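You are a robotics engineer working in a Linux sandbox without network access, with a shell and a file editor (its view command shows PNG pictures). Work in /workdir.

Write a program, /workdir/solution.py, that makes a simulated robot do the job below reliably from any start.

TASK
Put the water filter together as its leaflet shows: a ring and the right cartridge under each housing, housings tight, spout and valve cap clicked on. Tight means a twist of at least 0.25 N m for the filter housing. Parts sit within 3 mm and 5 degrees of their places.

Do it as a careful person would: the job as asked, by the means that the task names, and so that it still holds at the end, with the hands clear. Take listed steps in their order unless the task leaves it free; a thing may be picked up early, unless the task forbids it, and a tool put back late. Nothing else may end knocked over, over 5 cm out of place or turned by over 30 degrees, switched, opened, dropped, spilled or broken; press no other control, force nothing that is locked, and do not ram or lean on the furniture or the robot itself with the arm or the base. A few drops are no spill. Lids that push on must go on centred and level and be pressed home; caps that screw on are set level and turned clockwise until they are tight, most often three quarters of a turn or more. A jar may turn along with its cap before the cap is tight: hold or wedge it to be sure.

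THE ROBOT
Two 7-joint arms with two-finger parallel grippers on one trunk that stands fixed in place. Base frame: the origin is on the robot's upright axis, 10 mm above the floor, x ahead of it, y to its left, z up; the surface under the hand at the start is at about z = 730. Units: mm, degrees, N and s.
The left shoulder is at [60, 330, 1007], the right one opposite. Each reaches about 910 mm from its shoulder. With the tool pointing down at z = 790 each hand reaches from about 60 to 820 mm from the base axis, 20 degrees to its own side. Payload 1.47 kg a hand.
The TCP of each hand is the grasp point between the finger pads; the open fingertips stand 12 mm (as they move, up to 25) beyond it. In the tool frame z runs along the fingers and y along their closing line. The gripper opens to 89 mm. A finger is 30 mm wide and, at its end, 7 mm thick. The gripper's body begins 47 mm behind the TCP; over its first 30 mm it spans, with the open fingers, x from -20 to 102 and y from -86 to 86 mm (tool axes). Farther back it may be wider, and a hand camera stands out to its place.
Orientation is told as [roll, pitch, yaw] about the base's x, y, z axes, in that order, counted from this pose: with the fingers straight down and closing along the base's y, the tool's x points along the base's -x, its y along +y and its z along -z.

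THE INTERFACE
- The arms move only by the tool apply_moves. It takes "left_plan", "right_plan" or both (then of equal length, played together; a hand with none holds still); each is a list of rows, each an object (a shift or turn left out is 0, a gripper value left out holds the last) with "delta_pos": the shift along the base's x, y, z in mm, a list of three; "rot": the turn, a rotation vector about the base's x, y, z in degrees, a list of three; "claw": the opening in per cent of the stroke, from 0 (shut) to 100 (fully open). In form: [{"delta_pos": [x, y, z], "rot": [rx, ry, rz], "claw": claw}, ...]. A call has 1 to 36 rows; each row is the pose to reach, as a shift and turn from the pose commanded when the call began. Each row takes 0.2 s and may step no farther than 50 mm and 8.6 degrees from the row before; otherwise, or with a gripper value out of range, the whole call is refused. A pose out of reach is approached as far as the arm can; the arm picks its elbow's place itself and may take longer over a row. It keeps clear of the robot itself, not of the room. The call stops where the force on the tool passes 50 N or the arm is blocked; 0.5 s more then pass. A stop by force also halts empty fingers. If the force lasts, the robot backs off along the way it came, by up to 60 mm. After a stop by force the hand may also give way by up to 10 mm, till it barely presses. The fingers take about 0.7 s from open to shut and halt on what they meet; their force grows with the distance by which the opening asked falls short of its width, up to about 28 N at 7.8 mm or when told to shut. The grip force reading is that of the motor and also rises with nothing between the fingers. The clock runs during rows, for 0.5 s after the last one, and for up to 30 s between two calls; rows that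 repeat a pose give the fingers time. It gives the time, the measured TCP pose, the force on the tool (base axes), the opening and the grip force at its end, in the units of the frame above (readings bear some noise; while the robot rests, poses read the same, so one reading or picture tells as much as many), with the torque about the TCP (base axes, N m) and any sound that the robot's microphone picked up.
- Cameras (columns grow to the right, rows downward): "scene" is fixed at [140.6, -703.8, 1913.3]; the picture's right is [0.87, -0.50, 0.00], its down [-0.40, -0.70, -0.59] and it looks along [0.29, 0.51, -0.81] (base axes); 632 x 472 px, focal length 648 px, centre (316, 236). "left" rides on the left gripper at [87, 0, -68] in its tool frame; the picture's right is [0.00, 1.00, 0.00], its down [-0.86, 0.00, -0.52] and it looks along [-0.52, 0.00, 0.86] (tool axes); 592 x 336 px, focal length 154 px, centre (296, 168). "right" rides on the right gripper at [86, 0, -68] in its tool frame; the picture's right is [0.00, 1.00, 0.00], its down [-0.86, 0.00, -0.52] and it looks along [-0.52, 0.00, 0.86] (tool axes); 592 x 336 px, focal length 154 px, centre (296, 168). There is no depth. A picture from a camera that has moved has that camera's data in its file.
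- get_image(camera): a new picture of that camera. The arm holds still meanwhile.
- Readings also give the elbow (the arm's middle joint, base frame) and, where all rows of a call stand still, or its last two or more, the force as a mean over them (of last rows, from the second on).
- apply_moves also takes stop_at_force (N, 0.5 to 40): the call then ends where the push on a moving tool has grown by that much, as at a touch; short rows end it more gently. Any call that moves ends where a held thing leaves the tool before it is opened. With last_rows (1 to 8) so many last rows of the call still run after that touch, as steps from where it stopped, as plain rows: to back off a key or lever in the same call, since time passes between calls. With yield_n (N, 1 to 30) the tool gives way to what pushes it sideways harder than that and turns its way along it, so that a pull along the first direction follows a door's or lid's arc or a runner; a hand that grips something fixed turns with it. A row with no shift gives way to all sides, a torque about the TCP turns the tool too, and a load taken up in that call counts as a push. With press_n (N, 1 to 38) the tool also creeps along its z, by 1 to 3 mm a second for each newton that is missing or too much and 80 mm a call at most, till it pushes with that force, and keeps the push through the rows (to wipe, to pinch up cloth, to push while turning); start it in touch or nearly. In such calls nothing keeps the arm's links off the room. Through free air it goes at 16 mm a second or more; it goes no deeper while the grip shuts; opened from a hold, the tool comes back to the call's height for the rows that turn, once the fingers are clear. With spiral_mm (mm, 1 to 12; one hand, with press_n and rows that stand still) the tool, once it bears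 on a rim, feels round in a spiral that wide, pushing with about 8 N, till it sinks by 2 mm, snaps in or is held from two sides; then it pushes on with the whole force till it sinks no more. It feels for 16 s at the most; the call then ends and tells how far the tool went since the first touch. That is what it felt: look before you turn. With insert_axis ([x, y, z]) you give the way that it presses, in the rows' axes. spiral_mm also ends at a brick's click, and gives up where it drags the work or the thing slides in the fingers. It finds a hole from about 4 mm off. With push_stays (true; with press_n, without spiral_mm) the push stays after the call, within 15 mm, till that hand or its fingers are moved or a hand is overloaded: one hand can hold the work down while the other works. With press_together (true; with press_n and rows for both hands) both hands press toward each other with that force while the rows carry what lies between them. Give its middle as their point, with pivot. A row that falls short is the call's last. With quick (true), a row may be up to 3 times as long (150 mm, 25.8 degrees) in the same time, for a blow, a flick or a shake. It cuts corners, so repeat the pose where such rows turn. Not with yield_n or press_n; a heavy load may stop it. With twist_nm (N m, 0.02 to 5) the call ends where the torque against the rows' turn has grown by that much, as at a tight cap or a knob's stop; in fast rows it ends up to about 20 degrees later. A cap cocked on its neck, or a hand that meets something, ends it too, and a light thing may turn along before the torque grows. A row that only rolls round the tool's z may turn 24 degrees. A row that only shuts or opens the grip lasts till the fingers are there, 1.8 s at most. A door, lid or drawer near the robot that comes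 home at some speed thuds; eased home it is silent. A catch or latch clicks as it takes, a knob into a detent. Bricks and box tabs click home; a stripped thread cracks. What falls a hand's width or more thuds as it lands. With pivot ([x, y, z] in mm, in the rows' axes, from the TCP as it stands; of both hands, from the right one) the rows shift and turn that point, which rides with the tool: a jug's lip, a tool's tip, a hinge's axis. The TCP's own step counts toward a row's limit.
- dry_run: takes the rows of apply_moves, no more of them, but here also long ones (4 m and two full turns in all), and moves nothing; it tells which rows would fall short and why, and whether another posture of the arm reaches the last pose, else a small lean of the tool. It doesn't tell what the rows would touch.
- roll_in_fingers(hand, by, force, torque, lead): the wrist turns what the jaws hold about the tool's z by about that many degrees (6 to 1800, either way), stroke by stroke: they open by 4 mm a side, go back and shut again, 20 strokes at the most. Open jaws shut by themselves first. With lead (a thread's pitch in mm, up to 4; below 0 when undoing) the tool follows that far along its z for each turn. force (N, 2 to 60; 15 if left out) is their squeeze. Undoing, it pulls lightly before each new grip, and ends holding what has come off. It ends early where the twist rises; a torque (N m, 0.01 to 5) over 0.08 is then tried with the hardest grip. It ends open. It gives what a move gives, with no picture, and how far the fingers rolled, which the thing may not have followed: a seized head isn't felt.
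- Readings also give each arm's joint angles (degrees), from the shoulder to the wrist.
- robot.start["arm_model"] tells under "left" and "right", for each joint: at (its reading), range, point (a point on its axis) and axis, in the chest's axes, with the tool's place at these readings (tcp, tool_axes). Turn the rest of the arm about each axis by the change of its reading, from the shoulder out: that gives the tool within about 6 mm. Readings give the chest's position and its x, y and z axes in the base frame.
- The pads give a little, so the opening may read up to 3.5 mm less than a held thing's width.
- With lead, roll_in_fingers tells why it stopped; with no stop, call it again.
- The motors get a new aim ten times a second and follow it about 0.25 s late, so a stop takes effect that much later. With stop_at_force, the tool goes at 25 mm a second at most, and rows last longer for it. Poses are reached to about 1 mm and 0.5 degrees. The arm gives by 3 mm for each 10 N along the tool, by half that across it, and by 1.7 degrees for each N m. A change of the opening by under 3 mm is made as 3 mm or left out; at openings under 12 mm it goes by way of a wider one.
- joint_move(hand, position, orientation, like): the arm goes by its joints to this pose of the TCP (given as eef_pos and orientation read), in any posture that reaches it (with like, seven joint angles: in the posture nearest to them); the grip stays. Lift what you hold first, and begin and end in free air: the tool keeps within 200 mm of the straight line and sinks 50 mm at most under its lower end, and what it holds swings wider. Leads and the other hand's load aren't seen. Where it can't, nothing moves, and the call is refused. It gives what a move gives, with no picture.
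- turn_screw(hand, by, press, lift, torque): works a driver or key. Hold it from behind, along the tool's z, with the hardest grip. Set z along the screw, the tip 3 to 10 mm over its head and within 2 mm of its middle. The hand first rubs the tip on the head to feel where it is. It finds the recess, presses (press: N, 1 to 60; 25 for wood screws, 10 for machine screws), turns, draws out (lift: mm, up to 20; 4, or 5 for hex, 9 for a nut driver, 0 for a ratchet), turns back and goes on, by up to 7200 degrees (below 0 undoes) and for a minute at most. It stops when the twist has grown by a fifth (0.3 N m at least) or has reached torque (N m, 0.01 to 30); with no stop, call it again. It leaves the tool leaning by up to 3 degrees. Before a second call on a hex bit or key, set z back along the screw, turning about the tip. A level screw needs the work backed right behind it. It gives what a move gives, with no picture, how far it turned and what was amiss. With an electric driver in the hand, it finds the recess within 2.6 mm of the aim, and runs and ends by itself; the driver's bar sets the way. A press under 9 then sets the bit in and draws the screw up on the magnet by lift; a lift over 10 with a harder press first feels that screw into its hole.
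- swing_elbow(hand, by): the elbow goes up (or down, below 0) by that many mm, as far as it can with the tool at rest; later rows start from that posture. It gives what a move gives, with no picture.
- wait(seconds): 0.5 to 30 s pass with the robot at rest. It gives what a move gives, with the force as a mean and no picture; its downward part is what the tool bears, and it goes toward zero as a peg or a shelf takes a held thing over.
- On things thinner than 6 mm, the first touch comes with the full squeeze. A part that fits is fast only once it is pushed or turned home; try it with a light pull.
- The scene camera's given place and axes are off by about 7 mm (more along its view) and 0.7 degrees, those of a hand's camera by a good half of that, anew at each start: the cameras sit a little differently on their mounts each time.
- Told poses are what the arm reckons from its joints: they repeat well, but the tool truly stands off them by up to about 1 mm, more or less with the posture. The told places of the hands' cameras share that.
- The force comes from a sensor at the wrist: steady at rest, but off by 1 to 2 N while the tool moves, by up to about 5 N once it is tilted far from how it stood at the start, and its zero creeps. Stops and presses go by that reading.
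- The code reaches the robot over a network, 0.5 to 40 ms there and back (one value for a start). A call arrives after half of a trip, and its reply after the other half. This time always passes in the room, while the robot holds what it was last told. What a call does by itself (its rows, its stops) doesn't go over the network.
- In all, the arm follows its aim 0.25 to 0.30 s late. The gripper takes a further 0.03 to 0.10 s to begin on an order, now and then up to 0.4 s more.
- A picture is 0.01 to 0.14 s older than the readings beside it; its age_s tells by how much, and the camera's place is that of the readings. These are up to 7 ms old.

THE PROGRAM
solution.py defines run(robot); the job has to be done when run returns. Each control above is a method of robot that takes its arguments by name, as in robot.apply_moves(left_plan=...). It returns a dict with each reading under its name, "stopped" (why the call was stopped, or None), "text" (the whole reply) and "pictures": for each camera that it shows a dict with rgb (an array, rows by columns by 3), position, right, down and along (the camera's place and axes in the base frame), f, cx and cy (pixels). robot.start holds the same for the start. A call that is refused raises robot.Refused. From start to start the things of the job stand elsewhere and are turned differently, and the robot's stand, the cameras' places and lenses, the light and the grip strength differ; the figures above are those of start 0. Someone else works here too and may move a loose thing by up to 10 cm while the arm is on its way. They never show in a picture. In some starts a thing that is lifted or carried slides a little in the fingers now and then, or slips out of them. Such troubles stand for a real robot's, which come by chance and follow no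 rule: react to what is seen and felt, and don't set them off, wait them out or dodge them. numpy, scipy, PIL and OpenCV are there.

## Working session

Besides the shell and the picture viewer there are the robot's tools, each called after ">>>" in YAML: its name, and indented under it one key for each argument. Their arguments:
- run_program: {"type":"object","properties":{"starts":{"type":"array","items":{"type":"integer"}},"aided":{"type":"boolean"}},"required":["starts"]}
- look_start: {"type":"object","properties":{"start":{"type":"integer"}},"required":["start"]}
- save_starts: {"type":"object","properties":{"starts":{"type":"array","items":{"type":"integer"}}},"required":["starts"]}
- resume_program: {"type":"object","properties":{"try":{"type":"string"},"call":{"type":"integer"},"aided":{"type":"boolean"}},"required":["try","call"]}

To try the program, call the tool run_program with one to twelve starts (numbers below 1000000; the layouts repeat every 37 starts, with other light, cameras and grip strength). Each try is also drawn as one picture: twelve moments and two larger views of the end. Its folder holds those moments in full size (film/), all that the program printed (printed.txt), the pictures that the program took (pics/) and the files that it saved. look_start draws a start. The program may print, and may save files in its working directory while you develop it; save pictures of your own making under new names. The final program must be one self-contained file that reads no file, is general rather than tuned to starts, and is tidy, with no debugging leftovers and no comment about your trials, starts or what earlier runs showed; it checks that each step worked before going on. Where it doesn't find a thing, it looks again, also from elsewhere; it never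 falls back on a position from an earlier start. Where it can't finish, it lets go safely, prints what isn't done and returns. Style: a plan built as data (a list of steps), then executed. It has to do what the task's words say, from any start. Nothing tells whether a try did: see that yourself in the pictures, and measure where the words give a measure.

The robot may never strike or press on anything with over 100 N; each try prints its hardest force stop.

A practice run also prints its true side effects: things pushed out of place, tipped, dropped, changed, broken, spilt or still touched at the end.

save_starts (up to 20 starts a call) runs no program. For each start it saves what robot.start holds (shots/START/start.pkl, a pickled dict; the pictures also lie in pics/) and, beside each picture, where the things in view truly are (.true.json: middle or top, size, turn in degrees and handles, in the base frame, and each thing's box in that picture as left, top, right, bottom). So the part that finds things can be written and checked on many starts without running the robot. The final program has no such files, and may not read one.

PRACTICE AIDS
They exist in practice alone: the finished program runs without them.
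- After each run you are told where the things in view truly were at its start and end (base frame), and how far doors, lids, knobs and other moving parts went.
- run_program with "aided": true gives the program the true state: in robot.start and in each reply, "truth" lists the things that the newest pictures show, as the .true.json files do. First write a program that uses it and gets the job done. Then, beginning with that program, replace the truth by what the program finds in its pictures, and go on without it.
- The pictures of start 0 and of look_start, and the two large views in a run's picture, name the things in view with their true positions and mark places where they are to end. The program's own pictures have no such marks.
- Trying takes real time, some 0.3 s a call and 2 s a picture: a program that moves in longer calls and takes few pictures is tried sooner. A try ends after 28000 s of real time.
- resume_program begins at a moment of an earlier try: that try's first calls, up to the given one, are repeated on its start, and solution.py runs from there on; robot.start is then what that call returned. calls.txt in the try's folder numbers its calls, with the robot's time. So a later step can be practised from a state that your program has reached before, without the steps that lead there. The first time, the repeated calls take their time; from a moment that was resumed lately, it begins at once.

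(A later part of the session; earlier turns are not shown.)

```bash
cd /workdir && cat src/70_job.py
```

```text
# ---------------------------------------------------------------- the job

# Heights over the bench of a part's foot: over its seat, where it meets it, where it comes to rest, and when fastened.
Depths = namedtuple("Depths", "hover entry rest home")
DEPTHS = {RING: Depths(70, 50, 50, 32), HOUSING: Depths(156, 124, 42.3, 36), CAP: Depths(68, 46, 36.5, 35.5),
          SPOUT: Depths(88, 50, 35, 33), **dict.fromkeys(CARTRIDGES, Depths(88, 56, 32, 32))}

Step = namedtuple("Step", "title kind place finish")
PLAN = [
    Step("ring on collar 1", RING, COLLARS[0], "centre"),
    Step("ring on collar 2", RING, COLLARS[1], "centre"),
    Step("ring on collar 3", RING, COLLARS[2], "centre"),
    Step("cotton cartridge on spigot 1", COTTON, COLLARS[0], None),
    Step("carbon cartridge on spigot 2", CARBON, COLLARS[1], None),
    Step("ceramic cartridge on spigot 3", CERAMIC, COLLARS[2], None),
    Step("housing 1 screwed tight", HOUSING, COLLARS[0], "screw"),
    Step("housing 2 screwed tight", HOUSING, COLLARS[1], "screw"),
    Step("housing 3 screwed tight", HOUSING, COLLARS[2], "screw"),
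    Step("valve cap clicked on", CAP, VALVE, "click"),
    Step("spout clicked on", SPOUT, SOCKET, "click"),
]
ATTEMPTS = 14
LOOKOUTS = (0, 60, -40, 30, -80)    # how far ahead the hands stand for one look at the whole bench after another
TIGHT = 0.42


class Job:
    def __init__(self, robot):
        self.link, self.bench = Link(robot), Bench()
        self.arms = [Arm(self.link, "left"), Arm(self.link, "right")]
        self.arm = None                 # the arm that is away from its parking place
        self.part = self.held = None    # the part in its fingers, and that part's frame in the tool's
        self.placed = {}                # step: the part that is on its seat
        self.strays = {}                # kind: the part of it that was lost last

    # ---- getting about

    def begin(self):
        for arm in self.arms:
            pose = arm.pose
            arm.move(Pose(np.array([min(pose.at[0], 450), pose.at[1], 1080]), pose.turn, pose.lean))
            arm.untangle()
            arm.parked, self.arm = True, None

    def use(self, arm):
        if self.arm is not arm:
            self.park()
        self.arm, arm.parked = arm, False

    def park(self):
        if self.arm:
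            self.travel(self.arm.park_pose(), FULL_GAP)
            self.arm.untangle()
            self.arm.parked, self.arm = True, None

    def travel(self, goal, gap=None):
        arm, path = self.arm, [self.arm.pose.at_height(max(self.arm.pose.at[2], goal.at[2]))]
        if self.bench.clutter is not None:
            load = self.part and (self.part.kind, self.held)
            path = path_to(self.bench, arm, goal, max(gap or 0, arm.gap), self.part, load)
        arm.move(*path, *[goal] * (abs(goal.lean) < 35), gap=gap)
        arm.raise_elbow()
        if abs(goal.lean) >= 35:
            arm.move(goal)

    # ---- looking

    def overview(self, ahead):
        """Views of the whole bench from high up."""
        views = []
        for arm in sorted(self.arms, key=lambda arm: arm is not self.arm):
            self.use(arm)
            for pose in (Pose(np.array([470 + ahead, 130 * arm.side, 1040]), -10 * arm.side, LOOK_DOWN),
                         Pose(np.array([520 + ahead, 400 * arm.side, 1040]), 0, LOOK_DOWN), arm.park_pose()):
                self.travel(pose, FULL_GAP)
                views.append(arm.picture())
        return views

    def survey(self, ahead):
        """Find the base and the boards, calibrate both cameras on them, and find the parts."""
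        bench, close = self.bench, []
        self.begin()
        views = self.overview(ahead)
        bench.find_slabs(views)
        for arm in reversed(self.arms):
            self.use(arm)
            away = bench.base.out(BASE.middle) - arm.shoulder
            at = arm.shoulder + toward(bearing(away)) * min(np.hypot(*away[:2]) - 40, 540)
            for turn, lean in ((-90, 0), (-30, -15), (30, 15), (90, 0)):
                self.travel(arm.eased(Pose(at, bearing(away) + turn, lean).at_height(bench.top + 205)))
                close.append(arm.picture())
        (bench.base, *bench.boards), error = calibrate(self.arms, views + close, bench.slabs())
        if error > 0.6:
            raise Trouble("the pictures do not agree on the base and the boards")
        bench.top = bench.base.at[2]
        bench.orient_slabs(views + close)
        bench.take_stock(views)
        self.strays[SPOUT] = Part(SPOUT, bench.boards[0].carrying(Frame.upright((*HOLDER, BOARD.height))), [])

    def look_again(self, ahead, kind):
        """Find everything anew; a part of that kind which is still missing is sought where it was lost."""
        bench, views = self.bench, self.overview(ahead)
        bench.follow_slabs(views)
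        bench.take_stock(views)
        if bench.lacks(kind) and kind in self.strays:
            bench.parts.append(self.strays[kind])
            self.find_again(self.strays[kind])

    def look_at(self, point, turn):
        """A view of a point from close above, with the camera on that side if the arm allows."""
        site, options = Site(self.bench, point), []
        for arm, off, lean, back, rise in product(self.arms, range(-90, 91, 30), (0, 20), (0, 50, 100, 180),
                                                  (85, 130, 190)):
            pose = Pose(point + rise * UP + back * toward(bearing(arm.shoulder - point)), turn + off, lean)
            options.append((abs(off) + lean + back + rise + 150 * arm.parked, arm, pose))
        for _, arm, pose in sorted(options, key=lambda option: option[0]):
            if arm.slack(pose) > 8 and not arm.misgivings(pose) and site.passes(pose, FULL_GAP, None):
                self.use(arm)
                self.travel(pose, FULL_GAP)
                return arm.picture()
        raise Lost("there is no place to look from")

    def look_round(self, point):
        heading = bearing(point - self.arm.shoulder)
        nearer = 50 if wrap(self.arm.pose.turn - heading) > 0 else -50
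        return [self.look_at(point, heading + turn) for turn in (nearer, -nearer)]

    def forget(self, part):
        self.bench.parts.remove(part)
        self.strays[part.kind] = part

    def find_again(self, part):
        """Look for a part round where it was last known; it is forgotten if it is not there."""
        bench, kind = self.bench, part.kind
        views = self.look_round(np.array([*part.middle[:2], bench.top + (120 if kind is SPOUT else 55)]))
        bench.follow_boards(views)
        spots = bench.spots[flat_distance(bench.spots, part.middle) < 150]
        frame = next(bench.sightings(kind, views, spots, 3, part), None)
        if frame is None:
            self.forget(part)
            raise Trouble(f"the {kind.name} is not where it was")
        part.frame, part.views = frame, views

    def still_there(self, part, view):
        """Whether a close view shows a part where it is believed to be; if so it sharpens that belief."""
        kind, before = part.kind, part.frame
        shift, least = (0.5, 0.15) if kind is SPOUT else (4, kind.least_score)
        turns = range(-40, 41, 2) if kind is SPOUT and before.tilt < 10 else [0]
        self.bench.follow_boards([view])
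        frame, score = climb(kind, [before.nudged([0, 0, 0, 0, 0, turn]) for turn in turns], [view],
                             [shift, shift, 0, 0, 0, shift])
        turned = len(turns) > 1 and abs(wrap(frame.yaw - before.yaw)) > 4
        if score < least or turned or flat_distance(frame.out(kind.middle), part.middle) > 5:
            return False
        part.views = part.views + [view, view]
        part.frame = self.bench.settle(kind, before, part.views)
        return True

    # ---- carrying

    def in_fingers(self, kind):
        return 1.5 < self.arm.gap < 12 if kind is RING else abs(self.arm.gap - kind.width) < 5

    def check_grip(self):
        if not self.in_fingers(self.part.kind):
            raise Trouble(f"the {self.part.kind.name} has slipped out")

    def pick(self, part, carry):
        arm, kind, before = carry.arm, part.kind, part.frame
        out = way_out(kind, before, carry.pick)
        self.use(arm)
        self.travel(carry.pick.shifted(out), kind.opening + 25 * kind.thin)
        if not self.still_there(part, arm.picture()):
            self.find_again(part)
            raise Trouble(f"the {kind.name} has moved")
        if part.frame.axis @ before.axis < 0.9:
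            raise Trouble(f"the {kind.name} lies another way than it seemed")
        hold = before.into(carry.pick.at)
        if kind is not SPOUT:
            hold = UP * np.clip(hold[2], 0, kind.height)
        grip = carry.pick.shifted(part.frame.out(hold) - before.out(hold))
        arm.move(grip.shifted(out - 14 * unit(out)), gap=kind.opening)
        mishap = None
        if arm.feel_to(grip, 3.0 if kind is RING else 4.0, 1.5 if kind is RING else 5.0):
            mishap = arm.pose.at[2] > grip.at[2] + 3.5 and "met something over"
            arm.jog(0.5 * UP)
        if not mishap:
            arm.set_gap(0)
            mishap = not self.in_fingers(kind) and "missed"
        if mishap:
            arm.set_gap(kind.opening)
            arm.move(grip.shifted(out))
            self.find_again(part)
            raise Trouble(f"the fingers {mishap} the {kind.name}")
        self.part, self.held = part, between_pads(kind, part.frame.seen_from(arm.frame), arm.gap)
        stuck = arm.feel_to(arm.pose.shifted(28 * UP), 7.0)
        self.check_grip()
        if stuck:
            arm.relax()
            self.release()
            raise Lost(f"the {kind.name} is stuck")

    def sight_load(self):
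        """Take a picture, and find in it how the held part now sits in the fingers."""
        self.check_grip()
        part, view = self.part, self.arm.picture()
        part.frame = view.tool.carrying(self.held)
        if part.kind is not SPOUT:
            part.frame = sight_in_hand(part.kind, part.frame, view)
            self.held = part.frame.seen_from(view.tool)
        return view

    def has_room(self, place):
        return Site(self.bench, place.at, self.part).ease(self.arm, place, self.part.kind.width + 8) is not None

    def release(self, frame=None):
        """Let go of the held part, which then has that frame, and draw the hand back."""
        arm, part = self.arm, self.part
        part.frame, part.views = frame or arm.frame.carrying(self.held), []
        self.part = self.held = None
        arm.set_gap(14 if part.kind is RING else arm.gap + 9)
        arm.move(arm.pose.shifted(way_out(part.kind, part.frame, arm.pose)), step=15.0)

    def set_down(self, place, goal):
        """Put the held part on the bench and see how it has come to rest."""
        part = self.part
        self.travel(place.shifted(40 * UP))
        self.sight_load()
        level = holding(self.held, goal, place.turn)
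        if self.has_room(level):
            place = level
        self.arm.move(place.shifted(30 * UP))
        self.arm.feel_to(place.shifted(-12 * UP), 3.0, 2.5)
        self.release()
        self.find_again(part)

    def draw_out(self, part, stroke):
        """Roll or slide a part that the fingers cannot get round, and see where it ends."""
        arm, start, before = stroke.arm, stroke.start, part.middle
        self.use(arm)
        self.travel(arm.eased(start.shifted(50 * UP)), 60)
        if self.still_there(part, arm.picture()):
            start = start.shifted(part.middle - before)
            arm.move(start.shifted(15 * UP), gap=0)
            if arm.feel_to(start.shifted(-6 * UP), 2.0, 2.0):
                arm.play(arm.rows_to([arm.pose.shifted(stroke.shift)], 3.0, 4.0), press_n=4, stop_at_force=8)
            arm.jog(30 * UP)
        self.find_again(part)

    # ---- seating

    def seat(self, step, height):
        return self.bench.base.carrying(Frame.upright((*step.place, height)))

    def over_seat(self, step, turn, height):
        return holding(self.held, self.seat(step, height), turn)

    def foot_height(self):
        return self.arm.frame.out(self.held.at)[2] - self.bench.top

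    def sink(self, step):
        """Feel straight down, giving way to the side; tells whether the held part gets to its seat."""
        arm, rest = self.arm, DEPTHS[step.kind].rest
        while True:
            left = self.foot_height() - rest
            arm.feel_to(arm.pose.shifted(-(left + 2) * UP), 4.0, 5.0 if left > 30 else 3.0)
            met = self.foot_height()
            for _ in range(4):
                self.check_grip()
                if self.foot_height() < rest + 3 or arm.bear_down(8):
                    break
            arm.relax()
            if not rest + 3 < self.foot_height() < met - 2:
                return self.foot_height() <= rest + 3

    def is_socketed(self):
        """Whether the held part's foot, raised off whatever it stands on, resists a shift to either side."""
        arm, side, pushes = self.arm, self.arm.frame.axes[:, 1], []
        for shift in (2.5 * UP, 4 * side, -8 * side, 4 * side, -2 * UP):
            arm.jog(shift)
            pushes.append(arm.push @ side)
        return pushes[2] - pushes[1] > 2 and pushes[2] > 0 > pushes[1]

    def lower(self, step, turn):
        """Bring the held part from close over its seat down onto it; tells whether it gets there."""
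        arm, entry = self.arm, DEPTHS[step.kind].entry
        for height in (entry + 9, entry + 5):
            if arm.feel_to(self.over_seat(step, turn, height), 4.0):
                break
        if step.kind is RING:
            arm.feel_to(self.over_seat(step, turn, entry - 5), 3.0, 1.5)
            seated = self.foot_height() < entry + 4
        else:
            seated = self.sink(step) and (step.kind is not SPOUT or self.is_socketed())
        if not seated:
            arm.jog(max(entry + 9 - self.foot_height(), 5) * UP)
        self.check_grip()
        return seated

    def gauge(self, step, turn):
        """Find how far the held part has slid in the fingers, by standing it on the rim of its seat."""
        arm, depths, aside = self.arm, DEPTHS[step.kind], 11 * toward(turn + 90)
        arm.move(self.over_seat(step, turn, depths.hover).shifted(aside))
        if arm.feel_to(self.over_seat(step, turn, depths.entry - 6).shifted(aside), 3.0, 3.0):
            slide = self.foot_height() - depths.entry
            if abs(slide) > 2:
                self.held = arm.frame.carrying(self.held).shifted(-slide * UP).seen_from(arm.frame)
        arm.jog((depths.entry + 12 - self.foot_height()) * UP)

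    def aim(self, step, turn):
        """Bring the held part over its seat, and look at both."""
        self.travel(self.over_seat(step, turn, DEPTHS[step.kind].hover))
        self.bench.follow_base([self.sight_load()])
        place = self.over_seat(step, turn, DEPTHS[step.kind].rest)
        if abs(place.lean - self.arm.pose.lean) > 8 and not self.has_room(place):
            raise Trouble(f"the {step.kind.name} has swung in the fingers")

    def insert(self, step, turn):
        """Lower the held part onto its seat; if it meets the rim, it is tried a little to each side."""
        self.aim(step, turn)
        if self.lower(step, turn):
            return
        self.aim(step, turn)
        if step.kind not in (RING, CAP):
            self.gauge(step, turn)
        held = self.held
        for miss in likely_misses(step.kind, held):
            self.held = swung(held, *miss)
            if self.lower(step, turn):
                return
        self.held = held
        raise Lost(f"the {step.kind.name} does not go onto its seat")

    def mark(self, step, part, seated):
        part.seated = seated
        if seated:
            part.frame, self.placed[step] = self.seat(step, DEPTHS[step.kind].home), part
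        else:
            del self.placed[step]

    def choose(self, parts, goal, rise):
        """The easiest (carry, part) that brings one of the parts nearer to the goal, or None."""
        options = []
        for part in sorted(parts, key=lambda part: part.frame.tilt):
            lying = part.frame.tilt > 45
            if lying and options:
                break
            for _ in range(2 if lying and part.kind in CARTRIDGES else 1):
                carry = next_carry(self.bench, self.arms, part, goal, rise)
                options += [(carry, part, part.frame)] if carry else []
                if lying and part.kind in CARTRIDGES:
                    part.frame = flipped(part.kind, part.frame)
        if not options:
            return first(make_room(self.bench, self.arms, part) for part in parts)
        carry, part, part.frame = max(options, key=lambda option: option[0].ease)
        return carry, part

    def bring(self, step):
        """Carry a part one stage toward its seat; one that lies on the seat already comes first."""
        bench, kind, depths = self.bench, step.kind, DEPTHS[step.kind]
        goal = self.seat(step, depths.rest)
        parts = [part for part in bench.loose(kind) if flat_distance(part.middle, goal.at) < 58] or bench.loose(kind)
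        for part in parts:
            if kind is RING and flat_distance(part.middle, goal.at) < 19:
                return self.mark(step, part, True)
        choice = self.choose(parts, goal, depths.hover - depths.rest)
        if not choice:
            for part in parts:
                stroke = best_stroke(bench, self.arms, part)
                if stroke:
                    return self.draw_out(part, stroke)
            raise Lost(f"no {kind.name} can be taken")
        carry, part = choice
        unsure = kind is SPOUT and part.frame.tilt > 10     # of how it is turned in the fingers
        self.pick(part, carry)
        if flat_distance(carry.goal.at, goal.at) > 1:
            return self.set_down(carry.place, carry.goal)
        self.link.heard = ""
        self.insert(step, facing(self.held, carry.goal) if kind is SPOUT else carry.place.turn)
        if unsure or carry.goal is not goal:
            self.release(Frame(self.seat(step, depths.rest).at, carry.goal.axes))
            return self.find_again(part)
        if step.finish == "click":
            self.push_home(5 if kind is CAP else 40)
        self.mark(step, part, True)
        return self.release(part.frame)

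    # ---- finishing a seated part

    def approach(self, part, poses, gap):
        """Bring a hand over the easiest of some poses at a seated part; gives that pose."""
        site = Site(self.bench, part.middle, part)
        marks = [(site.ease(arm, pose, gap, 30 * UP), arm, pose) for arm in self.arms for pose in poses]
        marks = [mark for mark in marks if mark[0] is not None]
        if not marks:
            raise Trouble(f"neither hand reaches the {part.kind.name}")
        _, arm, pose = max(marks, key=lambda mark: mark[0])
        self.use(arm)
        self.travel(arm.eased(pose.shifted(way_out(part.kind, part.frame, pose) + 10 * UP)), max(gap, 40))
        before = part.frame.at
        self.bench.follow_base([arm.picture()])
        return pose.shifted(part.frame.at - before)

    def centre(self, step, part):
        """See that a ring has dropped round its collar, and push it across if it has caught on the rim."""
        for tries_left in range(3, -1, -1):
            part.views = self.look_round(part.frame.at)
            views = list(part.views)
            self.bench.follow_base(views)
            home = part.frame
            seeds = [home.nudged([*aside[:2], up, *np.cross(UP, unit(aside)) * slant])
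                     for aside in grid(np.arange(-18, 19, 6), np.arange(-18, 19, 6), 0).reshape(-1, 3)
                     for up, slant in ((0, 0), (9, 18), (15, 0))]
            frame, score = climb(RING, seeds, views, [3] * 3 + [6] * 3)
            frame, _ = refine(RING.shapes, frame, views, frame, [5] * 3 + [15] * 3)
            off = flat_distance(frame.at, home.at)
            if score > 0.25 and off < 4 and frame.at[2] < home.at[2] + 4.5 and frame.tilt < 9:
                return
            if score < 0.25 or off > 21 or not tries_left:
                break
            self.push_ring(part, bearing(frame.at - home.at), off)
        self.mark(step, part, False)
        self.find_again(part)
        raise Trouble("the ring has not dropped round its collar")

    def push_ring(self, part, side, off):
        at = part.frame.at + (RING.radius + 7) * toward(side)
        pose = self.approach(part, [Pose(at + (tip_depth(lean, 0) + 1) * UP, side + turn, lean)
                                    for turn in (90, -90) for lean in (0, 25)], 0)
        start = pose.shifted((off + 5) * toward(side))
        self.arm.move(start.shifted(25 * UP), gap=0)
        if self.arm.feel_to(start, 3.0, 2.5):
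            self.arm.jog(0.7 * UP)
        self.arm.feel_to(pose.at_height(self.arm.pose.at[2]), 4.0, 2.5)
        self.arm.jog(30 * UP + 3 * toward(side))

    def touch_top(self, part):
        """Set the shut fingers on a seated part; gives how far it stands over its final height."""
        turns, crown = ((-20, 0, 20, 160, 180, 200), 34) if part.kind is SPOUT else (range(0, 360, 15), 0)
        poses = [Pose(np.zeros(3), part.frame.yaw + turn, lean) for turn in turns for lean in range(0, 49, 12)]
        top = part.frame.out([crown, 0, part.kind.height])
        poses = [p.shifted(top + 3 * UP - p.frame.out([-13.0 * (p.lean > 0), 0, tip_length(0)])) for p in poses]
        pose = self.approach(part, poses, 0)
        self.arm.move(pose.shifted(16 * UP), gap=0)
        self.arm.feel_to(pose.shifted(-8 * UP), 4.0, 2.0)
        return self.arm.pose.at[2] - pose.at[2] + 3

    def push_home(self, travel, give=1.0):
        """Push straight down, a little at a time, till the click is heard."""
        arm, start = self.arm, self.arm.pose
        for _ in range(40):
            if "snap" in self.link.heard or start.at[2] - arm.pose.at[2] > travel or arm.bear_down(41, give):
                break
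        arm.relax()

    def roll(self, part, by):
        """Turn a seated housing; tells how far the fingers rolled and whether it came tight."""
        at = part.frame.out(88 * UP)
        pose = self.approach(part, [Pose(at, turn, 0.0) for turn in range(0, 360, 15)], HOUSING.opening)
        arm = self.arm
        arm.move(pose.shifted(45 * UP), gap=HOUSING.opening)
        if arm.feel_to(pose, 5.0):
            raise Trouble("the fingers met the housing's top")
        reply = self.link.call("roll_in_fingers", hand=arm.name, by=by, force=40,
                               torque=TIGHT if by > 0 else 2 * TIGHT, lead=3 if by > 0 else -3)
        if arm.gap < HOUSING.width + 5:
            arm.set_gap(HOUSING.opening)
        arm.move(arm.pose.at_height(at[2] + 55), step=15.0)
        return reply["fingers rolled"], "rose to the torque" in reply["text"]

    def screw(self, step, part):
        """Screw a housing tight; one that comes tight early and still stands high is undone again."""
        rolled, tight = self.roll(part, 1080)
        if not tight:
            raise Trouble("the housing is not tight yet")
        if rolled < 540 and self.touch_top(part) > 3:
            self.arm.jog(20 * UP)
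            self.roll(part, -rolled - 180)
            raise Trouble("the housing had caught askew")
        self.arm.jog(10 * UP)

    def click(self, step, part):
        """See that a part has clicked; one that has not is pressed on with the fingertips."""
        if "snap" not in self.link.heard:
            self.touch_top(part)
            self.push_home(7, give=0.0)
            self.arm.jog(30 * UP)
        if "snap" not in self.link.heard:
            self.mark(step, part, False)
            raise Trouble(f"the {part.kind.name} has not clicked")

    # ---- running the plan

    def recover(self, upset):
        """Get the hand up and put down whatever it still holds."""
        arm, part = self.arm, self.part
        if part and not self.in_fingers(part.kind):
            part.frame = Frame.upright([*arm.frame.out(self.held.at)[:2], self.bench.top])
            self.forget(part)
            self.part = self.held = None
        if arm:
            arm.jog(40 * (UP if self.part else -arm.frame.axis))
            if isinstance(upset, Balked):
                arm.untangle()
            arm.idle = arm.read("force")
        if self.part:
            self.put_aside()

    def put_aside(self):
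        bench, arm, part = self.bench, self.arm, self.part
        ways = sorted(resting(part.kind), key=lambda way: way.tilt)
        spots = bench.clearings_near(arm.pose.at, part) + headroom(part) * UP
        goals = (way.shifted(spot) for way, spot in product(ways, spots))
        for goal in spout_beds(bench, part, arm.pose.at) if part.kind is SPOUT else goals:
            place = best_place(Site(bench, goal.at, part), arm, part.kind, self.held, goal, 0)
            if place and place[0] > 4:
                return self.set_down(place[1], goal)
        arm.feel_to(arm.pose.at_height(bench.top), 3.0)
        return self.release()

    def do(self, step):
        """Work at a step till it is done; tells whether it is."""
        bench, upset, lookouts = self.bench, None, list(LOOKOUTS)
        for _ in range(ATTEMPTS):
            try:
                if upset:
                    self.recover(upset)
                if bench.clutter is None or isinstance(upset, Lost) or (lookouts and bench.lacks(step.kind)):
                    if not lookouts:
                        return False
                    if bench.clutter is None:
                        self.survey(lookouts.pop(0))
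                    else:
                        self.look_again(lookouts.pop(0), step.kind)
                upset = None
                if step not in self.placed:
                    self.bring(step)
                if step in self.placed:
                    if step.finish:
                        getattr(self, step.finish)(step, self.placed[step])
                    return True
            except Trouble as trouble:
                print(f"{step.title}: {trouble}")
                upset = trouble
        self.recover(upset)
        return False


def run(robot):
    job, steps = Job(robot), list(PLAN)
    try:
        while steps and job.do(steps[0]):
            print("done:", steps.pop(0).title)
        job.park()
    except Trouble as trouble:
        print("stopped:", trouble)
    if steps:
        print("not done:", "; ".join(step.title for step in steps))
```

```bash
cd /workdir && cat src/30_view.py src/40_parts.py
```

```text
# ---------------------------------------------------------------- pictures

WOOD = np.array([136.0, 100.0, 67.0], np.float32)   # pictures are balanced to give the bench this colour


def ridges(image):
    """1 along the narrow, bright lines of an image."""
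    height = cv2.morphologyEx(image, cv2.MORPH_TOPHAT, np.ones((13, 13)))
    return ramp(height - 0.4 * cv2.dilate(height, np.ones((7, 7))), 0.03, 0.09)


# Membership (0 to 1) of each colour, from u = log(R/G), v = log(B/G) and the level against the bench.
COLOURS = {
    "wood": lambda u, v, level: ramp(abs(u - 0.31), 0.17, 0.11) * ramp(abs(v + 0.40), 0.21, 0.14)
    * ramp(level, 1.7, 1.5),
    "teal": lambda u, v, level: ramp(u, -0.05, -0.25) * ramp(abs(v - 0.02), 0.22, 0.12),
    "white": lambda u, v, level: ramp(np.hypot(u - 0.05, v + 0.06), 0.27, 0.17) * ramp(level, 0.5, 0.8),
    "black": lambda u, v, level: ramp(np.hypot(u, v), 0.36, 0.24) * ramp(level, 0.85, 0.6),
    "orange": lambda u, v, level: ramp(u, 0.40, 0.50) * ramp(v + 0.25 * u, 0.0, -0.12),
    "red": lambda u, v, level: np.maximum(ramp(u + 2 * np.minimum(v, 0), 0.02, 0.25),
                                          ridges(np.maximum(u + v, -0.09)) * ramp(u, 0.1, 0.2)),
    "blue": lambda u, v, level: ramp(v + 0.2 * u, 0.12, 0.28) * ramp(v - u, 0.1, 0.25) * ramp(level, 0.08, 0.16),
    "tint": lambda u, v, level: ramp(v + 0.45 * u, -0.15, -0.06) * ramp(level, 0.25, 0.45)
    * ramp(v - u + 0.25 * ramp(level, 1.6, 1.3), -0.12, 0.03),
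    "shade": lambda u, v, level: ramp(level * np.exp(v), 0.0, 2.0),
    "grey": lambda u, v, level: ramp(np.hypot(u - 0.08, v + 0.08), 0.32, 0.2),
    "hollow": lambda u, v, level: ramp(cv2.morphologyEx(np.log(level) + v, cv2.MORPH_BLACKHAT, np.ones((27, 27))),
                                       0.1, 0.5),
}
COLOURS["chrome"] = COLOURS["grey"]


class View:
    """A hand camera's picture, with the state of the hand when it was taken."""

    def __init__(self, arm, picture):
        self.arm, self.tool, self.gap = arm, arm.frame, arm.gap
        self.told = Frame(np.array(picture["position"], float),
                          np.array([picture["right"], picture["down"], picture["along"]], float).T)
        self.focal, self.centre = picture["f"], np.array([picture["cx"], picture["cy"]]) - 0.5
        self.rgb = picture["rgb"].astype(np.float32) + 4
        red, green, blue = cv2.split(cv2.blur(self.rgb, (5, 5)))
        bench = (abs(np.log(red / green) - 0.31) < 0.14) & (abs(np.log(blue / green) + 0.41) < 0.14)
        self.rgb *= WOOD / np.median(self.rgb[bench], axis=0) if bench.sum() > 1500 else 1
        self.layers = {"rgb": self.rgb, "open": self.unhidden()}

    def camera(self, mount=None):
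        mount = self.arm.mount if mount is None else mount
        return self.told.carrying(Frame(mount[:3], rotation(mount[3:])))

    def project(self, points, mount=None):
        local = self.camera(mount).into(points)
        return local[..., :2] / np.maximum(local[..., 2:], 1.0) * self.focal + self.centre

    def unhidden(self):
        """1 where the hand itself is not in the picture."""
        mask = np.ones(self.rgb.shape[:2], np.uint8)
        for corners in self.project(self.tool.out(box_corners(hand_boxes(self.gap)[:9]))):
            cv2.fillConvexPoly(mask, cv2.convexHull(np.round(corners).astype(np.int32)), 0)
        margin = 3 if self.arm.mount.any() else 21
        return cv2.erode(mask, np.ones((margin, margin), np.uint8)).astype(np.float32)

    def cover(self, parts):
        """Make the layer "bare": 1 where neither the hand nor any of these parts is in the picture."""
        mask = np.ones(self.rgb.shape[:2], np.uint8)
        for part in parts:
            points = part.frame.out(part.kind.surface)
            depth = self.camera().into(points)[:, 2].min()
            pixels = np.round(self.project(points)).astype(np.int32)
            if depth > 25 and part.kind.thin:
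                cv2.polylines(mask, [pixels], part.kind is RING, 0, int(13 * self.focal / depth) + 1)
            elif depth > 25:
                cv2.fillConvexPoly(mask, cv2.convexHull(pixels), 0)
        self.layers["bare"] = self.layers["open"] * cv2.erode(mask, np.ones((3, 3), np.uint8))

    def layer(self, name):
        if name not in self.layers:
            red, green, blue = cv2.split(cv2.GaussianBlur(self.rgb, (0, 0), 0.7))
            self.layers[name] = COLOURS[name](np.log(red / green), np.log(blue / green), green / WOOD[1])
        return self.layers[name]

    def sample(self, name, pixels):
        """A layer's values at pixels of any array shape; 0 outside the picture."""
        image, flat = self.layer(name), pixels.reshape(-1, 2)
        grid = np.resize(np.clip(flat, -9, 9999), (len(flat) // 512 + 1, 512, 2)).astype(np.float32)
        values = cv2.remap(image, grid, None, cv2.INTER_LINEAR).reshape(-1, *image.shape[2:])
        return values[:len(flat)].reshape(pixels.shape[:-1] + image.shape[2:])

    def stands_out(self, colour, inner, outer):
        """How far inner pixels have a colour that outer ones lack; chrome, a mirror, shows mostly by contrast."""
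        by_colour = self.sample(colour, inner) - 0.7 * self.sample(colour, outer)
        if colour != "chrome":
            return by_colour
        inside, beside, beyond = (np.log(self.sample("rgb", p) + 12) for p in (inner, outer, 2 * outer - inner))
        opposite = np.roll(beside, beside.shape[1] // 2, axis=1)
        at_edge, *round_it = ramp(np.linalg.norm([inside, beyond, opposite] - beside, axis=-1), 0.06, 0.4)
        return np.maximum(at_edge - 0.9 * np.maximum(*round_it), -0.05) * (0.7 + 0.5 * by_colour) + 0.25 * by_colour


def evidence(views, colour, points):
    """The mean membership of points in a colour, over the views that show them."""
    total = seen = 0.0
    for view in views:
        pixels = view.project(points)
        weight = view.sample("open", pixels)
        total, seen = total + weight * view.sample(colour, pixels), seen + weight
    return total / np.maximum(seen, 1.0)


def grid(xs, ys, z):
    return np.stack(np.broadcast_arrays(xs[:, None], ys[None, :], z), axis=-1).astype(float)


# ---------------------------------------------------------------- shapes
# outline(eyes) takes camera places (n, 3) in the shape's own frame.  It gives points on the
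# silhouette (n, k, 3), their outward normals square to the line of sight, and which of them count.

def sight_normals(points, tangents, outward, eyes):
    normals = unit(np.cross(tangents, points - eyes[:, None]))
    return normals * np.sign((normals * outward).sum(-1, keepdims=True))


class Slab:
    """A flat block with rounded edges that stands on z = 0."""

    def __init__(self, colour, back, front, width, height, fillet):
        self.colour, self.height, self.fillet = colour, height, fillet
        self.middle, self.size = np.array([(back + front) / 2, 0, 0]), np.array([front - back, width])
        xs, ys = np.arange(back + 14, front - 13, 8.0), np.arange(12 - width / 2, width / 2 - 11, 4.0)
        self.rim = np.array([(x, s * width / 2, 0) for s in (1, -1) for x in xs]
                            + [(x, y, 0) for x in (front, back) for y in ys])
        self.outward = np.repeat(toward(np.array([90.0, -90, 0, 180])), [len(xs)] * 2 + [len(ys)] * 2, 0)

    def outline(self, eyes):
        side_shows = ((eyes[:, None] - self.rim) * self.outward).sum(-1) > 0
        z = np.where(side_shows, self.fillet, self.height - self.fillet)
        core = self.rim - self.fillet * self.outward + z[..., None] * UP
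        normals = sight_normals(core, np.cross(UP, self.outward), self.outward, eyes)
        return core + self.fillet * normals, normals, np.ones(z.shape, bool)

    def outside(self, points):
        """The level distance of points from the footprint; below 0 within it."""
        beyond = abs(points - self.middle)[..., :2] - self.size / 2
        return np.linalg.norm(np.maximum(beyond, 0), axis=-1) + np.minimum(beyond.max(-1), 0)


class Drum:
    """A cylinder about the z axis, whose upper edge may be rounded off by a bevel."""

    def __init__(self, colour, radius, low, high, ends=(-1, 1), bevel=0.0, weight=1.0):
        self.colour, self.radius, self.low, self.high = colour, radius, low, high
        self.ends, self.bevel, self.weight = ends, bevel, weight

    def outline(self, eyes):
        radial, pieces = toward(np.arange(0, 360, 10.0)), []
        wall_shows = eyes @ radial.T > self.radius
        for end in self.ends:
            z, bevel = (self.high, self.bevel) if end > 0 else (self.low, 0.0)
            core = (self.radius - bevel) * radial + (z - bevel) * UP
            normals = sight_normals(core, np.cross(UP, radial), radial + end * UP, eyes)
            pieces.append((core + bevel * normals, normals, wall_shows != (end * (eyes[:, 2:] - z) > 0)))
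        away = np.linalg.norm(eyes[:, :2], axis=1)
        spread = np.degrees(np.arccos(self.radius / np.maximum(away, self.radius)))
        heights = np.arange(self.low + 2, self.high - self.bevel - 1, 4.0)[:, None] * UP
        for side in (1, -1):
            normals = toward(bearing(eyes) + side * spread)[:, None] + 0 * heights
            counts = np.broadcast_to(away[:, None] > 1.5 * self.radius, normals.shape[:2])
            pieces.append((self.radius * normals + heights, normals, counts))
        return [np.concatenate(piece, axis=1) for piece in zip(*pieces)]

    def distance(self, points):
        beyond = np.stack([np.linalg.norm(points[..., :2], axis=-1) - self.radius,
                           np.maximum(self.low - points[..., 2], points[..., 2] - self.high)], axis=-1)
        return np.linalg.norm(np.maximum(beyond, 0), axis=-1) + np.minimum(beyond.max(-1), 0)

    @cached_property
    def surface(self):
        heights = np.linspace(self.low, self.high, 2 + int(self.high - self.low) // 16)
        return np.concatenate([self.radius * toward(np.arange(0, 360, 30.0)) + z * UP for z in heights])


class Tube:
    """A round section along a curve."""

    def __init__(self, colour, radius, curve, weight=1.0):
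        self.colour, self.radius, self.surface, self.weight = colour, radius, curve, weight
        self.tangents = unit(np.gradient(curve, axis=0))

    def outline(self, eyes):
        normals = unit(np.cross(self.tangents, self.surface - eyes[:, None]))
        normals = np.concatenate([normals, -normals], axis=1)
        points = np.tile(self.surface, (2, 1)) + self.radius * normals
        return points, normals, np.ones(normals.shape[:2], bool)

    def distance(self, points):
        return np.linalg.norm(points[..., None, :] - self.surface, axis=-1).min(-1) - self.radius


class Bore:
    """The dark mouth of a hole on the z axis, which faces up (1) or down (-1)."""

    colour, weight = "hollow", 1.0

    def __init__(self, radius, z, facing):
        self.radius, self.facing, self.radial = radius, facing, toward(np.arange(0, 360, 15.0))
        self.rim = radius * self.radial + z * UP

    def outline(self, eyes):
        normals = sight_normals(self.rim, np.cross(UP, self.radial), self.radial, eyes)
        shows = self.facing * unit(eyes[:, None] - self.rim)[..., 2] > 0.35
        return np.broadcast_to(self.rim, normals.shape), normals, shows


BASE = Slab("white", -130.0, 210.0, 100.0, 32.0, 4.0)    # its origin is under the middle spigot
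BOARD = Slab("teal", -140.0, 140.0, 175.0, 8.0, 0.5)


# ---------------------------------------------------------------- fitting outlines to pictures

class Edges:
    """The edges that a view shows near a shape's expected outline."""

    def __init__(self, view, shape, frame, reach):
        points, normals, counts = (a[0] for a in shape.outline(frame.into(view.camera().at)[None]))
        points, normals = points[counts], normals[counts]
        pixels = view.project(frame.out(points))
        across = view.project(frame.out(points + normals)) - pixels
        scale, across = np.linalg.norm(across, axis=1), unit(across)

        def along(name, offsets):
            return view.sample(name, pixels[:, None] + offsets[..., None] * across[:, None])

        offsets = np.arange(-reach, reach + 0.1, 0.5)[None]
        inner = (along(shape.colour, offsets - 1) + along(shape.colour, offsets - 2)) / 2
        if isinstance(shape, Slab):
            step = inner + (along("wood", offsets + 1.5) + along("wood", offsets + 3)) / 2 - 1
        else:
            step = inner - (along(shape.colour, offsets + 1) + along(shape.colour, offsets + 2)) / 2
        free = "bare" if isinstance(shape, Slab) and "bare" in view.layers else "open"
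        step *= along(free, offsets - 2) * along(free, offsets + 2)
        best = np.argmax(step - 0.2 * abs(offsets) / reach, axis=1)
        found = offsets[0, best]
        for _ in range(2):  # place the edge finely by unmixing the colours on its two sides
            rgb = along("rgb", found[:, None] + np.linspace(-2, 2, 9))
            contrast = rgb[:, :1] - rgb[:, -1:]
            share = ((rgb - rgb[:, -1:]) * contrast).sum(-1) / ((contrast ** 2).sum(-1) + 1e-3)
            found = found + np.clip(0.5 * (np.clip(share, 0, 1).sum(1) - 0.5) - 2, -1, 1)
        good = (step[np.arange(len(best)), best] > 0.45) & (scale > 0.3)
        self.view, self.points, self.across = view, points[good], across[good]
        self.target = (pixels * across).sum(1)[good] + found[good]
        self.expected = int(((view.sample(free, pixels) > 0.9) & (scale > 0.3)).sum())

    def errors(self, frame, mount=None):
        return (self.view.project(frame.out(self.points), mount) * self.across).sum(1) - self.target


def solve(errors, start, spread):
    """Robust least squares on pixel errors, with each unknown expected within its spread of 0."""
    def residuals(x):
        e = errors(x)
        return np.concatenate([np.sign(e) * np.sqrt(np.log1p((e / 0.6) ** 2)) * 0.6, x / spread])
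    return least_squares(residuals, start, x_scale=np.minimum(spread, 1.0), max_nfev=12).x


def find_slab(views, slab, table, xs, ys, yaws, avoid=(), within=np.inf):
    """The frame at which a slab's colour, with bare bench round it, fits the views best.

    It is not on a slab to avoid, and its middle is within that distance of the middle of the grid.
    """
    cell, cells = xs[1] - xs[0], grid(xs, ys, table + slab.height)
    inside, around = (evidence(views, c, cells).astype(np.float32) for c in (slab.colour, "wood"))
    for other in avoid:
        inside[slab.outside(other.into(cells)) < 20] = 0
    span = np.arange(-200, 201, cell)
    best = (-1.0, None)
    for yaw in yaws:
        beyond = slab.outside(grid(span, span, 0.0) @ rotation(UP * yaw) + slab.middle)
        masks = (beyond < 0, (beyond > 0) & (beyond < 22))
        score = sum(cv2.filter2D(image, -1, (mask / mask.sum()).astype(np.float32), borderType=cv2.BORDER_CONSTANT)
                    for image, mask in zip((inside, around), masks))
        score *= flat_distance(cells, cells.mean((0, 1))) < within
        i, j = np.unravel_index(score.argmax(), score.shape)
        if score[i, j] > best[0]:
            best = (score[i, j], Frame.upright([xs[i], ys[j], table] - rotation(UP * yaw) @ slab.middle, yaw))
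    return best[1] if best[0] > 0.85 else None


def reverse(slab, frame):
    return frame.carrying(Frame.upright(2 * slab.middle, 180.0))


def calibrate(arms, views, slabs):
    """Fit the cameras' mounts, the bench's height and the (slab, frame) pairs to all views at once."""
    def frames(x):
        return [frame.nudged([x[1 + 3 * i], x[2 + 3 * i], x[0], 0, 0, x[3 + 3 * i]])
                for i, (_, frame) in enumerate(slabs)]

    def mounts(x):
        return dict(zip(arms, x[1 + 3 * len(slabs):].reshape(-1, 6)))

    def errors(x):
        placed, mounted = frames(x), mounts(x)
        return np.concatenate([e.errors(placed[i], mounted[e.view.arm]) for i, e in edges])

    spread = np.array([30.0] + [30, 30, 10] * len(slabs) + [4, 4, 8, 0.6, 0.6, 0.6] * len(arms))
    x = np.zeros(len(spread))
    for reach in (14, 10, 6, 3, 2):
        edges = [(i, Edges(view, slabs[i][0], frame, reach)) for i, frame in enumerate(frames(x)) for view in views]
        x = solve(errors, x, spread)
        for arm, mount in mounts(x).items():
            arm.mount = mount
    for view in views:
        view.layers["open"] = view.unhidden()
    return frames(x), float(np.median(abs(errors(x))))


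# ---------------------------------------------------------------- the parts
# A part's origin is the middle of its foot, and z is its axis.

class Kind:
    """A sort of part: its shapes, how wide it is in the fingers and the heights to take it at."""

    def __init__(self, name, count, shapes, height, radius, width, holds, least_score, marks=()):
        self.name, self.count, self.least_score = name, count, least_score
        self.shapes, self.features = shapes, [*shapes, *marks]
        self.height, self.radius, self.width, self.holds = height, radius, width, holds
        self.middle, self.opening = UP * height / 2, width + (14 if width > 9 else 11)
        self.surface = np.concatenate([shape.surface for shape in shapes])
        self.thin = isinstance(shapes[0], Tube)
        self.core = self.surface[::5] if self.thin else np.linspace(0.1, 0.9, 4)[:, None] * height * UP

    def distance(self, points):
        return np.min([shape.distance(points) for shape in self.shapes], axis=0)


def cartridge(name, colour):
    return Kind(f"{name} cartridge", 1, [Drum(colour, 18.2, 0, 92)], 92, 18.2, 36.4, (70, 80, 87, 60), 0.42,
                [Bore(6.3, 92, 1), Bore(6.3, 0, -1)])


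BEND = np.radians(np.arange(0, 181, 7.5))
ARCH = np.column_stack([38 - 38 * np.cos(BEND), 0 * BEND, 113 + 38 * np.sin(BEND)])
SWAN_NECK = np.concatenate([np.arange(3, 110, 7.0)[:, None] * UP, ARCH, [(76, 0, 108), (76, 0, 103)]])

RING_WALL = 26.3
RING = Kind("sealing ring", 3, [Tube("red", 2.1, RING_WALL * toward(np.arange(0, 360, 8.0)) + 2 * UP)],
            4, 28, 8.8, (0,), 0.4)
CARTRIDGES = cartridge("cotton", "white"), cartridge("carbon", "black"), cartridge("ceramic", "orange")
COTTON, CARBON, CERAMIC = CARTRIDGES
HOUSING = Kind("housing", 3, [Drum("tint", 26.3, 16, 96, (1,), 7.0), Drum("blue", 28.5, 0, 16, (-1,), weight=2.0)],
               96, 28.5, 52.4, (74, 84, 60), 0.27)
CAP = Kind("valve cap", 1, [Drum("blue", 13.1, 0, 18, bevel=1.0)], 19, 13.5, 26.8, (9.5,), 0.35)
SPOUT = Kind("spout", 1, [Tube("chrome", 5.0, SWAN_NECK)], 156, 5, 10.0, (116, 100, 84), 0.35,
             [Tube("grey", 5.0, ARCH[5:-5], weight=2.0)])


def agreement(kind, ats, axes, views, margin):
    """For each of many poses, how far the views show the kind's colours inside its outline only."""
    total = count = 0.0
    for view, shape in product(views, kind.features):
        eyes = np.einsum("ni,nij->nj", view.camera().at - ats, axes)
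        points, normals, counts = shape.outline(eyes)
        apart = margin + 1.3 * np.linalg.norm(eyes - kind.middle, axis=1)[:, None, None] / view.focal
        inner, outer = (view.project((points + step * normals) @ axes.transpose(0, 2, 1) + ats[:, None])
                        for step in (-np.minimum(apart, shape.radius), apart))
        weight = shape.weight * counts * view.sample("open", inner) * view.sample("open", outer)
        total += (weight * view.stands_out(shape.colour, inner, outer)).sum(1)
        count += (0.8 * weight + 0.2 * shape.weight * counts).sum(1)
    return total / np.maximum(count, 30.0)


def edge_length(kind, ats, axes, views, margin):
    """For each of many poses, about how many pixels of its outline lie on edges of the right colour."""
    total = 0.0
    for view, shape in product(views, kind.features):
        eyes = np.einsum("ni,nij->nj", view.camera().at - ats, axes)
        points, normals, counts = shape.outline(eyes)
        apart = 0.6 * margin + 1.3 * np.linalg.norm(eyes[:, None] - points, axis=-1, keepdims=True) / view.focal
        across = np.array([view.project((points + step * apart * normals) @ axes.transpose(0, 2, 1) + ats[:, None])
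                           for step in (-2.5, -1, 1, 2.5)])
        changes = np.diff(np.log(view.sample("rgb", across) + 12), axis=0)
        within, at_edge, beyond = ramp(np.linalg.norm(changes, axis=-1), 0.05, 0.35)
        fit = 0.6 * (at_edge - 0.5 * np.maximum(within, beyond)) + 0.4 * view.stands_out(shape.colour, *across[1:3])
        spacing = np.linalg.norm(across[1] - np.roll(across[1], 1, axis=1), axis=-1)
        weight = counts * np.minimum(spacing, np.roll(spacing, -1, axis=1)) * view.sample("open", across[1:3]).prod(0)
        total += shape.weight * (weight * (fit - 0.15)).sum(1)
    return total


def climb(kind, seeds, views, spread, anchor=None, measure=agreement):
    """From the seed frames, the best frame that a narrowing random search finds, and its score.

    spread is the size of its first shifts and turns: about the anchor, or else about the part's middle.
    """
    random = np.random.default_rng(0)
    ats, axes = np.array([seed.at for seed in seeds]), np.array([seed.axes for seed in seeds])
    basis = anchor.axes if anchor else np.eye(3)
    for scale in 0.8 ** np.arange(12):
        scores = measure(kind, ats, axes, views, 3 * scale)
        best = np.argsort(-scores)[:8]
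        found = Frame(ats[best[0]], axes[best[0]]), float(scores[best[0]])
        ats, axes = ats[np.resize(best, 96)], axes[np.resize(best, 96)]
        noise = random.normal(size=(96, 6)) * spread * scale * (np.arange(96) >= len(best))[:, None]
        pivots, turns = anchor.at if anchor else ats + axes @ kind.middle, rotation(noise[:, 3:] @ basis.T)
        ats, axes = pivots + np.einsum("nij,nj->ni", turns, ats - pivots) + noise[:, :3] @ basis.T, turns @ axes
    return found


def refine(shapes, frame, views, anchor, spread, reaches=(3, 2), tolerance=1.2):
    """Fit outlines to edges.  spread tells how far the frame may shift and turn in the anchor's axes.

    Gives the frame, and the share of the expected outline that was found within the tolerance in pixels.
    """
    local, x = frame.seen_from(anchor), np.zeros(6)

    def placed(x):
        return anchor.carrying(Frame(x[:3], rotation(x[3:]))).carrying(local)

    def errors(x):
        return np.concatenate([e.errors(placed(x)) for e in edges])

    for reach in reaches:
        edges = [Edges(view, shape, placed(x), reach) for view, shape in product(views, shapes)]
        x = solve(errors, x, np.array(spread, float))
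    return placed(x), (abs(errors(x)) < tolerance).sum() / max(sum(e.expected for e in edges), 12)


def sight_in_hand(kind, believed, view):
    """Where a held part is: as believed, slid straight down or also swung, whichever first explains the view."""
    closing = view.tool.axes[:, 1]
    grip = Frame(view.tool.at, np.column_stack([np.cross(closing, UP), closing, UP]))
    if kind is RING:
        return refine(kind.shapes, believed, [view], grip, [3, 1, 3, 6, 6, 6], (8, 5, 3, 2))[0]
    fits = []
    for slide, swing, spread in ((0, 0, [0.25, 0.25, 0.25, 0, 0.2, 0]), (0.5, 0, [0.15, 0.25, 2, 0, 0.1, 0]),
                                 (0.5, 60, [3, 0.3, 3, 0, 4, 0])):
        seeds = [grip.carrying(Frame(-down * UP, rotation([0, angle, 0]))).carrying(believed.seen_from(grip))
                 for down in np.arange(0, slide * kind.height + 1, 4) for angle in range(-swing, swing + 1, 6)]
        fits.append(climb(kind, seeds, [view], spread, grip, edge_length))
    frames, lengths = [believed, fits[1][0], fits[2][0]], np.array([length for _, length in fits])
    return frames[np.argmax(lengths >= np.array([0.55, 0.75, 1.0]) * lengths.max() - 3)]


def flipped(kind, frame):
    return frame.carrying(Frame(2 * kind.middle, rotation([180, 0, 0])))


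def hole_down(frame, views):
    """A cap's frame, turned over if need be so that its foot is the end with the hole."""
    vote, spokes = 0.0, toward(np.arange(0, 360, 30.0))
    for view, (end, z) in product(views, ((-1, 0), (1, CAP.height))):
        eye = frame.into(view.camera().at) - z * UP
        pixels = np.array([view.project(frame.out(radius * spokes + z * UP)) for radius in (2, 8.5)])
        middle, face = np.log(view.sample("rgb", pixels)[..., 2] + 1)
        weight = ramp(end * unit(eye)[2], 0.15, 0.7) * view.sample("open", pixels).min() / (eye @ eye)
        vote += weight * end * (np.median(face) - np.quantile(middle, 0.25) - 0.2)
    return flipped(CAP, frame) if vote > 0 else frame


def resting(kind):
    """The ways a part can rest on a flat top with its middle over the origin; a ring may lean on something."""
    standing = {SPOUT: [], HOUSING: [0, 180], CAP: [0, 180]}.get(kind, [0])
    frames = [Frame(UP * kind.height * flip / 180, rotation([flip, 0, 0])) for flip in standing]
    rolls, step, height = {RING: ([50], 45, 20), SPOUT: ([90, -90], 10, kind.radius)}.get(kind, ([90], 30, kind.radius))
    for roll, yaw in product(rolls, range(0, 360, step)):
        axes = rotation(UP * yaw) @ rotation([roll, 0, 0])
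        frames.append(Frame(UP * height - axes @ kind.middle, axes))
    return frames


def search(kind, views, spots, tries):
    """The best (frame, score) pairs for parts that rest near any of the spots, best first."""
    ats, axes = [], []
    for way in resting(kind):
        likely = evidence(views, kind.shapes[0].colour, spots[:, None] + way.out(kind.core)).mean(1)
        ats.extend(spots[likely > (0.15 if kind.thin else 0.4)] + way.at)
        axes.extend([way.axes] * (len(ats) - len(axes)))
    ats, axes, found = np.reshape(ats, (-1, 3)), np.reshape(axes, (-1, 3, 3)), []
    scores = np.concatenate([[]] + [agreement(kind, ats[i:i + 500], axes[i:i + 500], views, 4.0)
                                    for i in range(0, len(ats), 500)])
    middles = ats + axes @ kind.middle
    while len(found) < tries and scores.max(initial=0) > 0.1:
        close = flat_distance(middles, middles[scores.argmax()]) < 35
        fits = []
        for group in (close & (axes[:, 2, 2] > 0.5), close & (axes[:, 2, 2] <= 0.5)):
            seeds = [Frame(ats[i], axes[i]) for i in np.argsort(-scores * group)[:8] if group[i]]
            if seeds:
                frame, score = climb(kind, seeds, views, [5, 5, 3, 6, 6, 10])
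                fits.append((frame, score - 0.06 * (frame.tilt > 50)))
        found.append(max(fits, key=lambda fit: fit[1]))
        scores[close | (flat_distance(middles, found[-1][0].out(kind.middle)) < 35)] = 0
    return sorted(found, key=lambda fit: -fit[1])


def score_of(kind, frame, views):
    return float(agreement(kind, frame.at[None], frame.axes[None], views, 1.0)[0])
```

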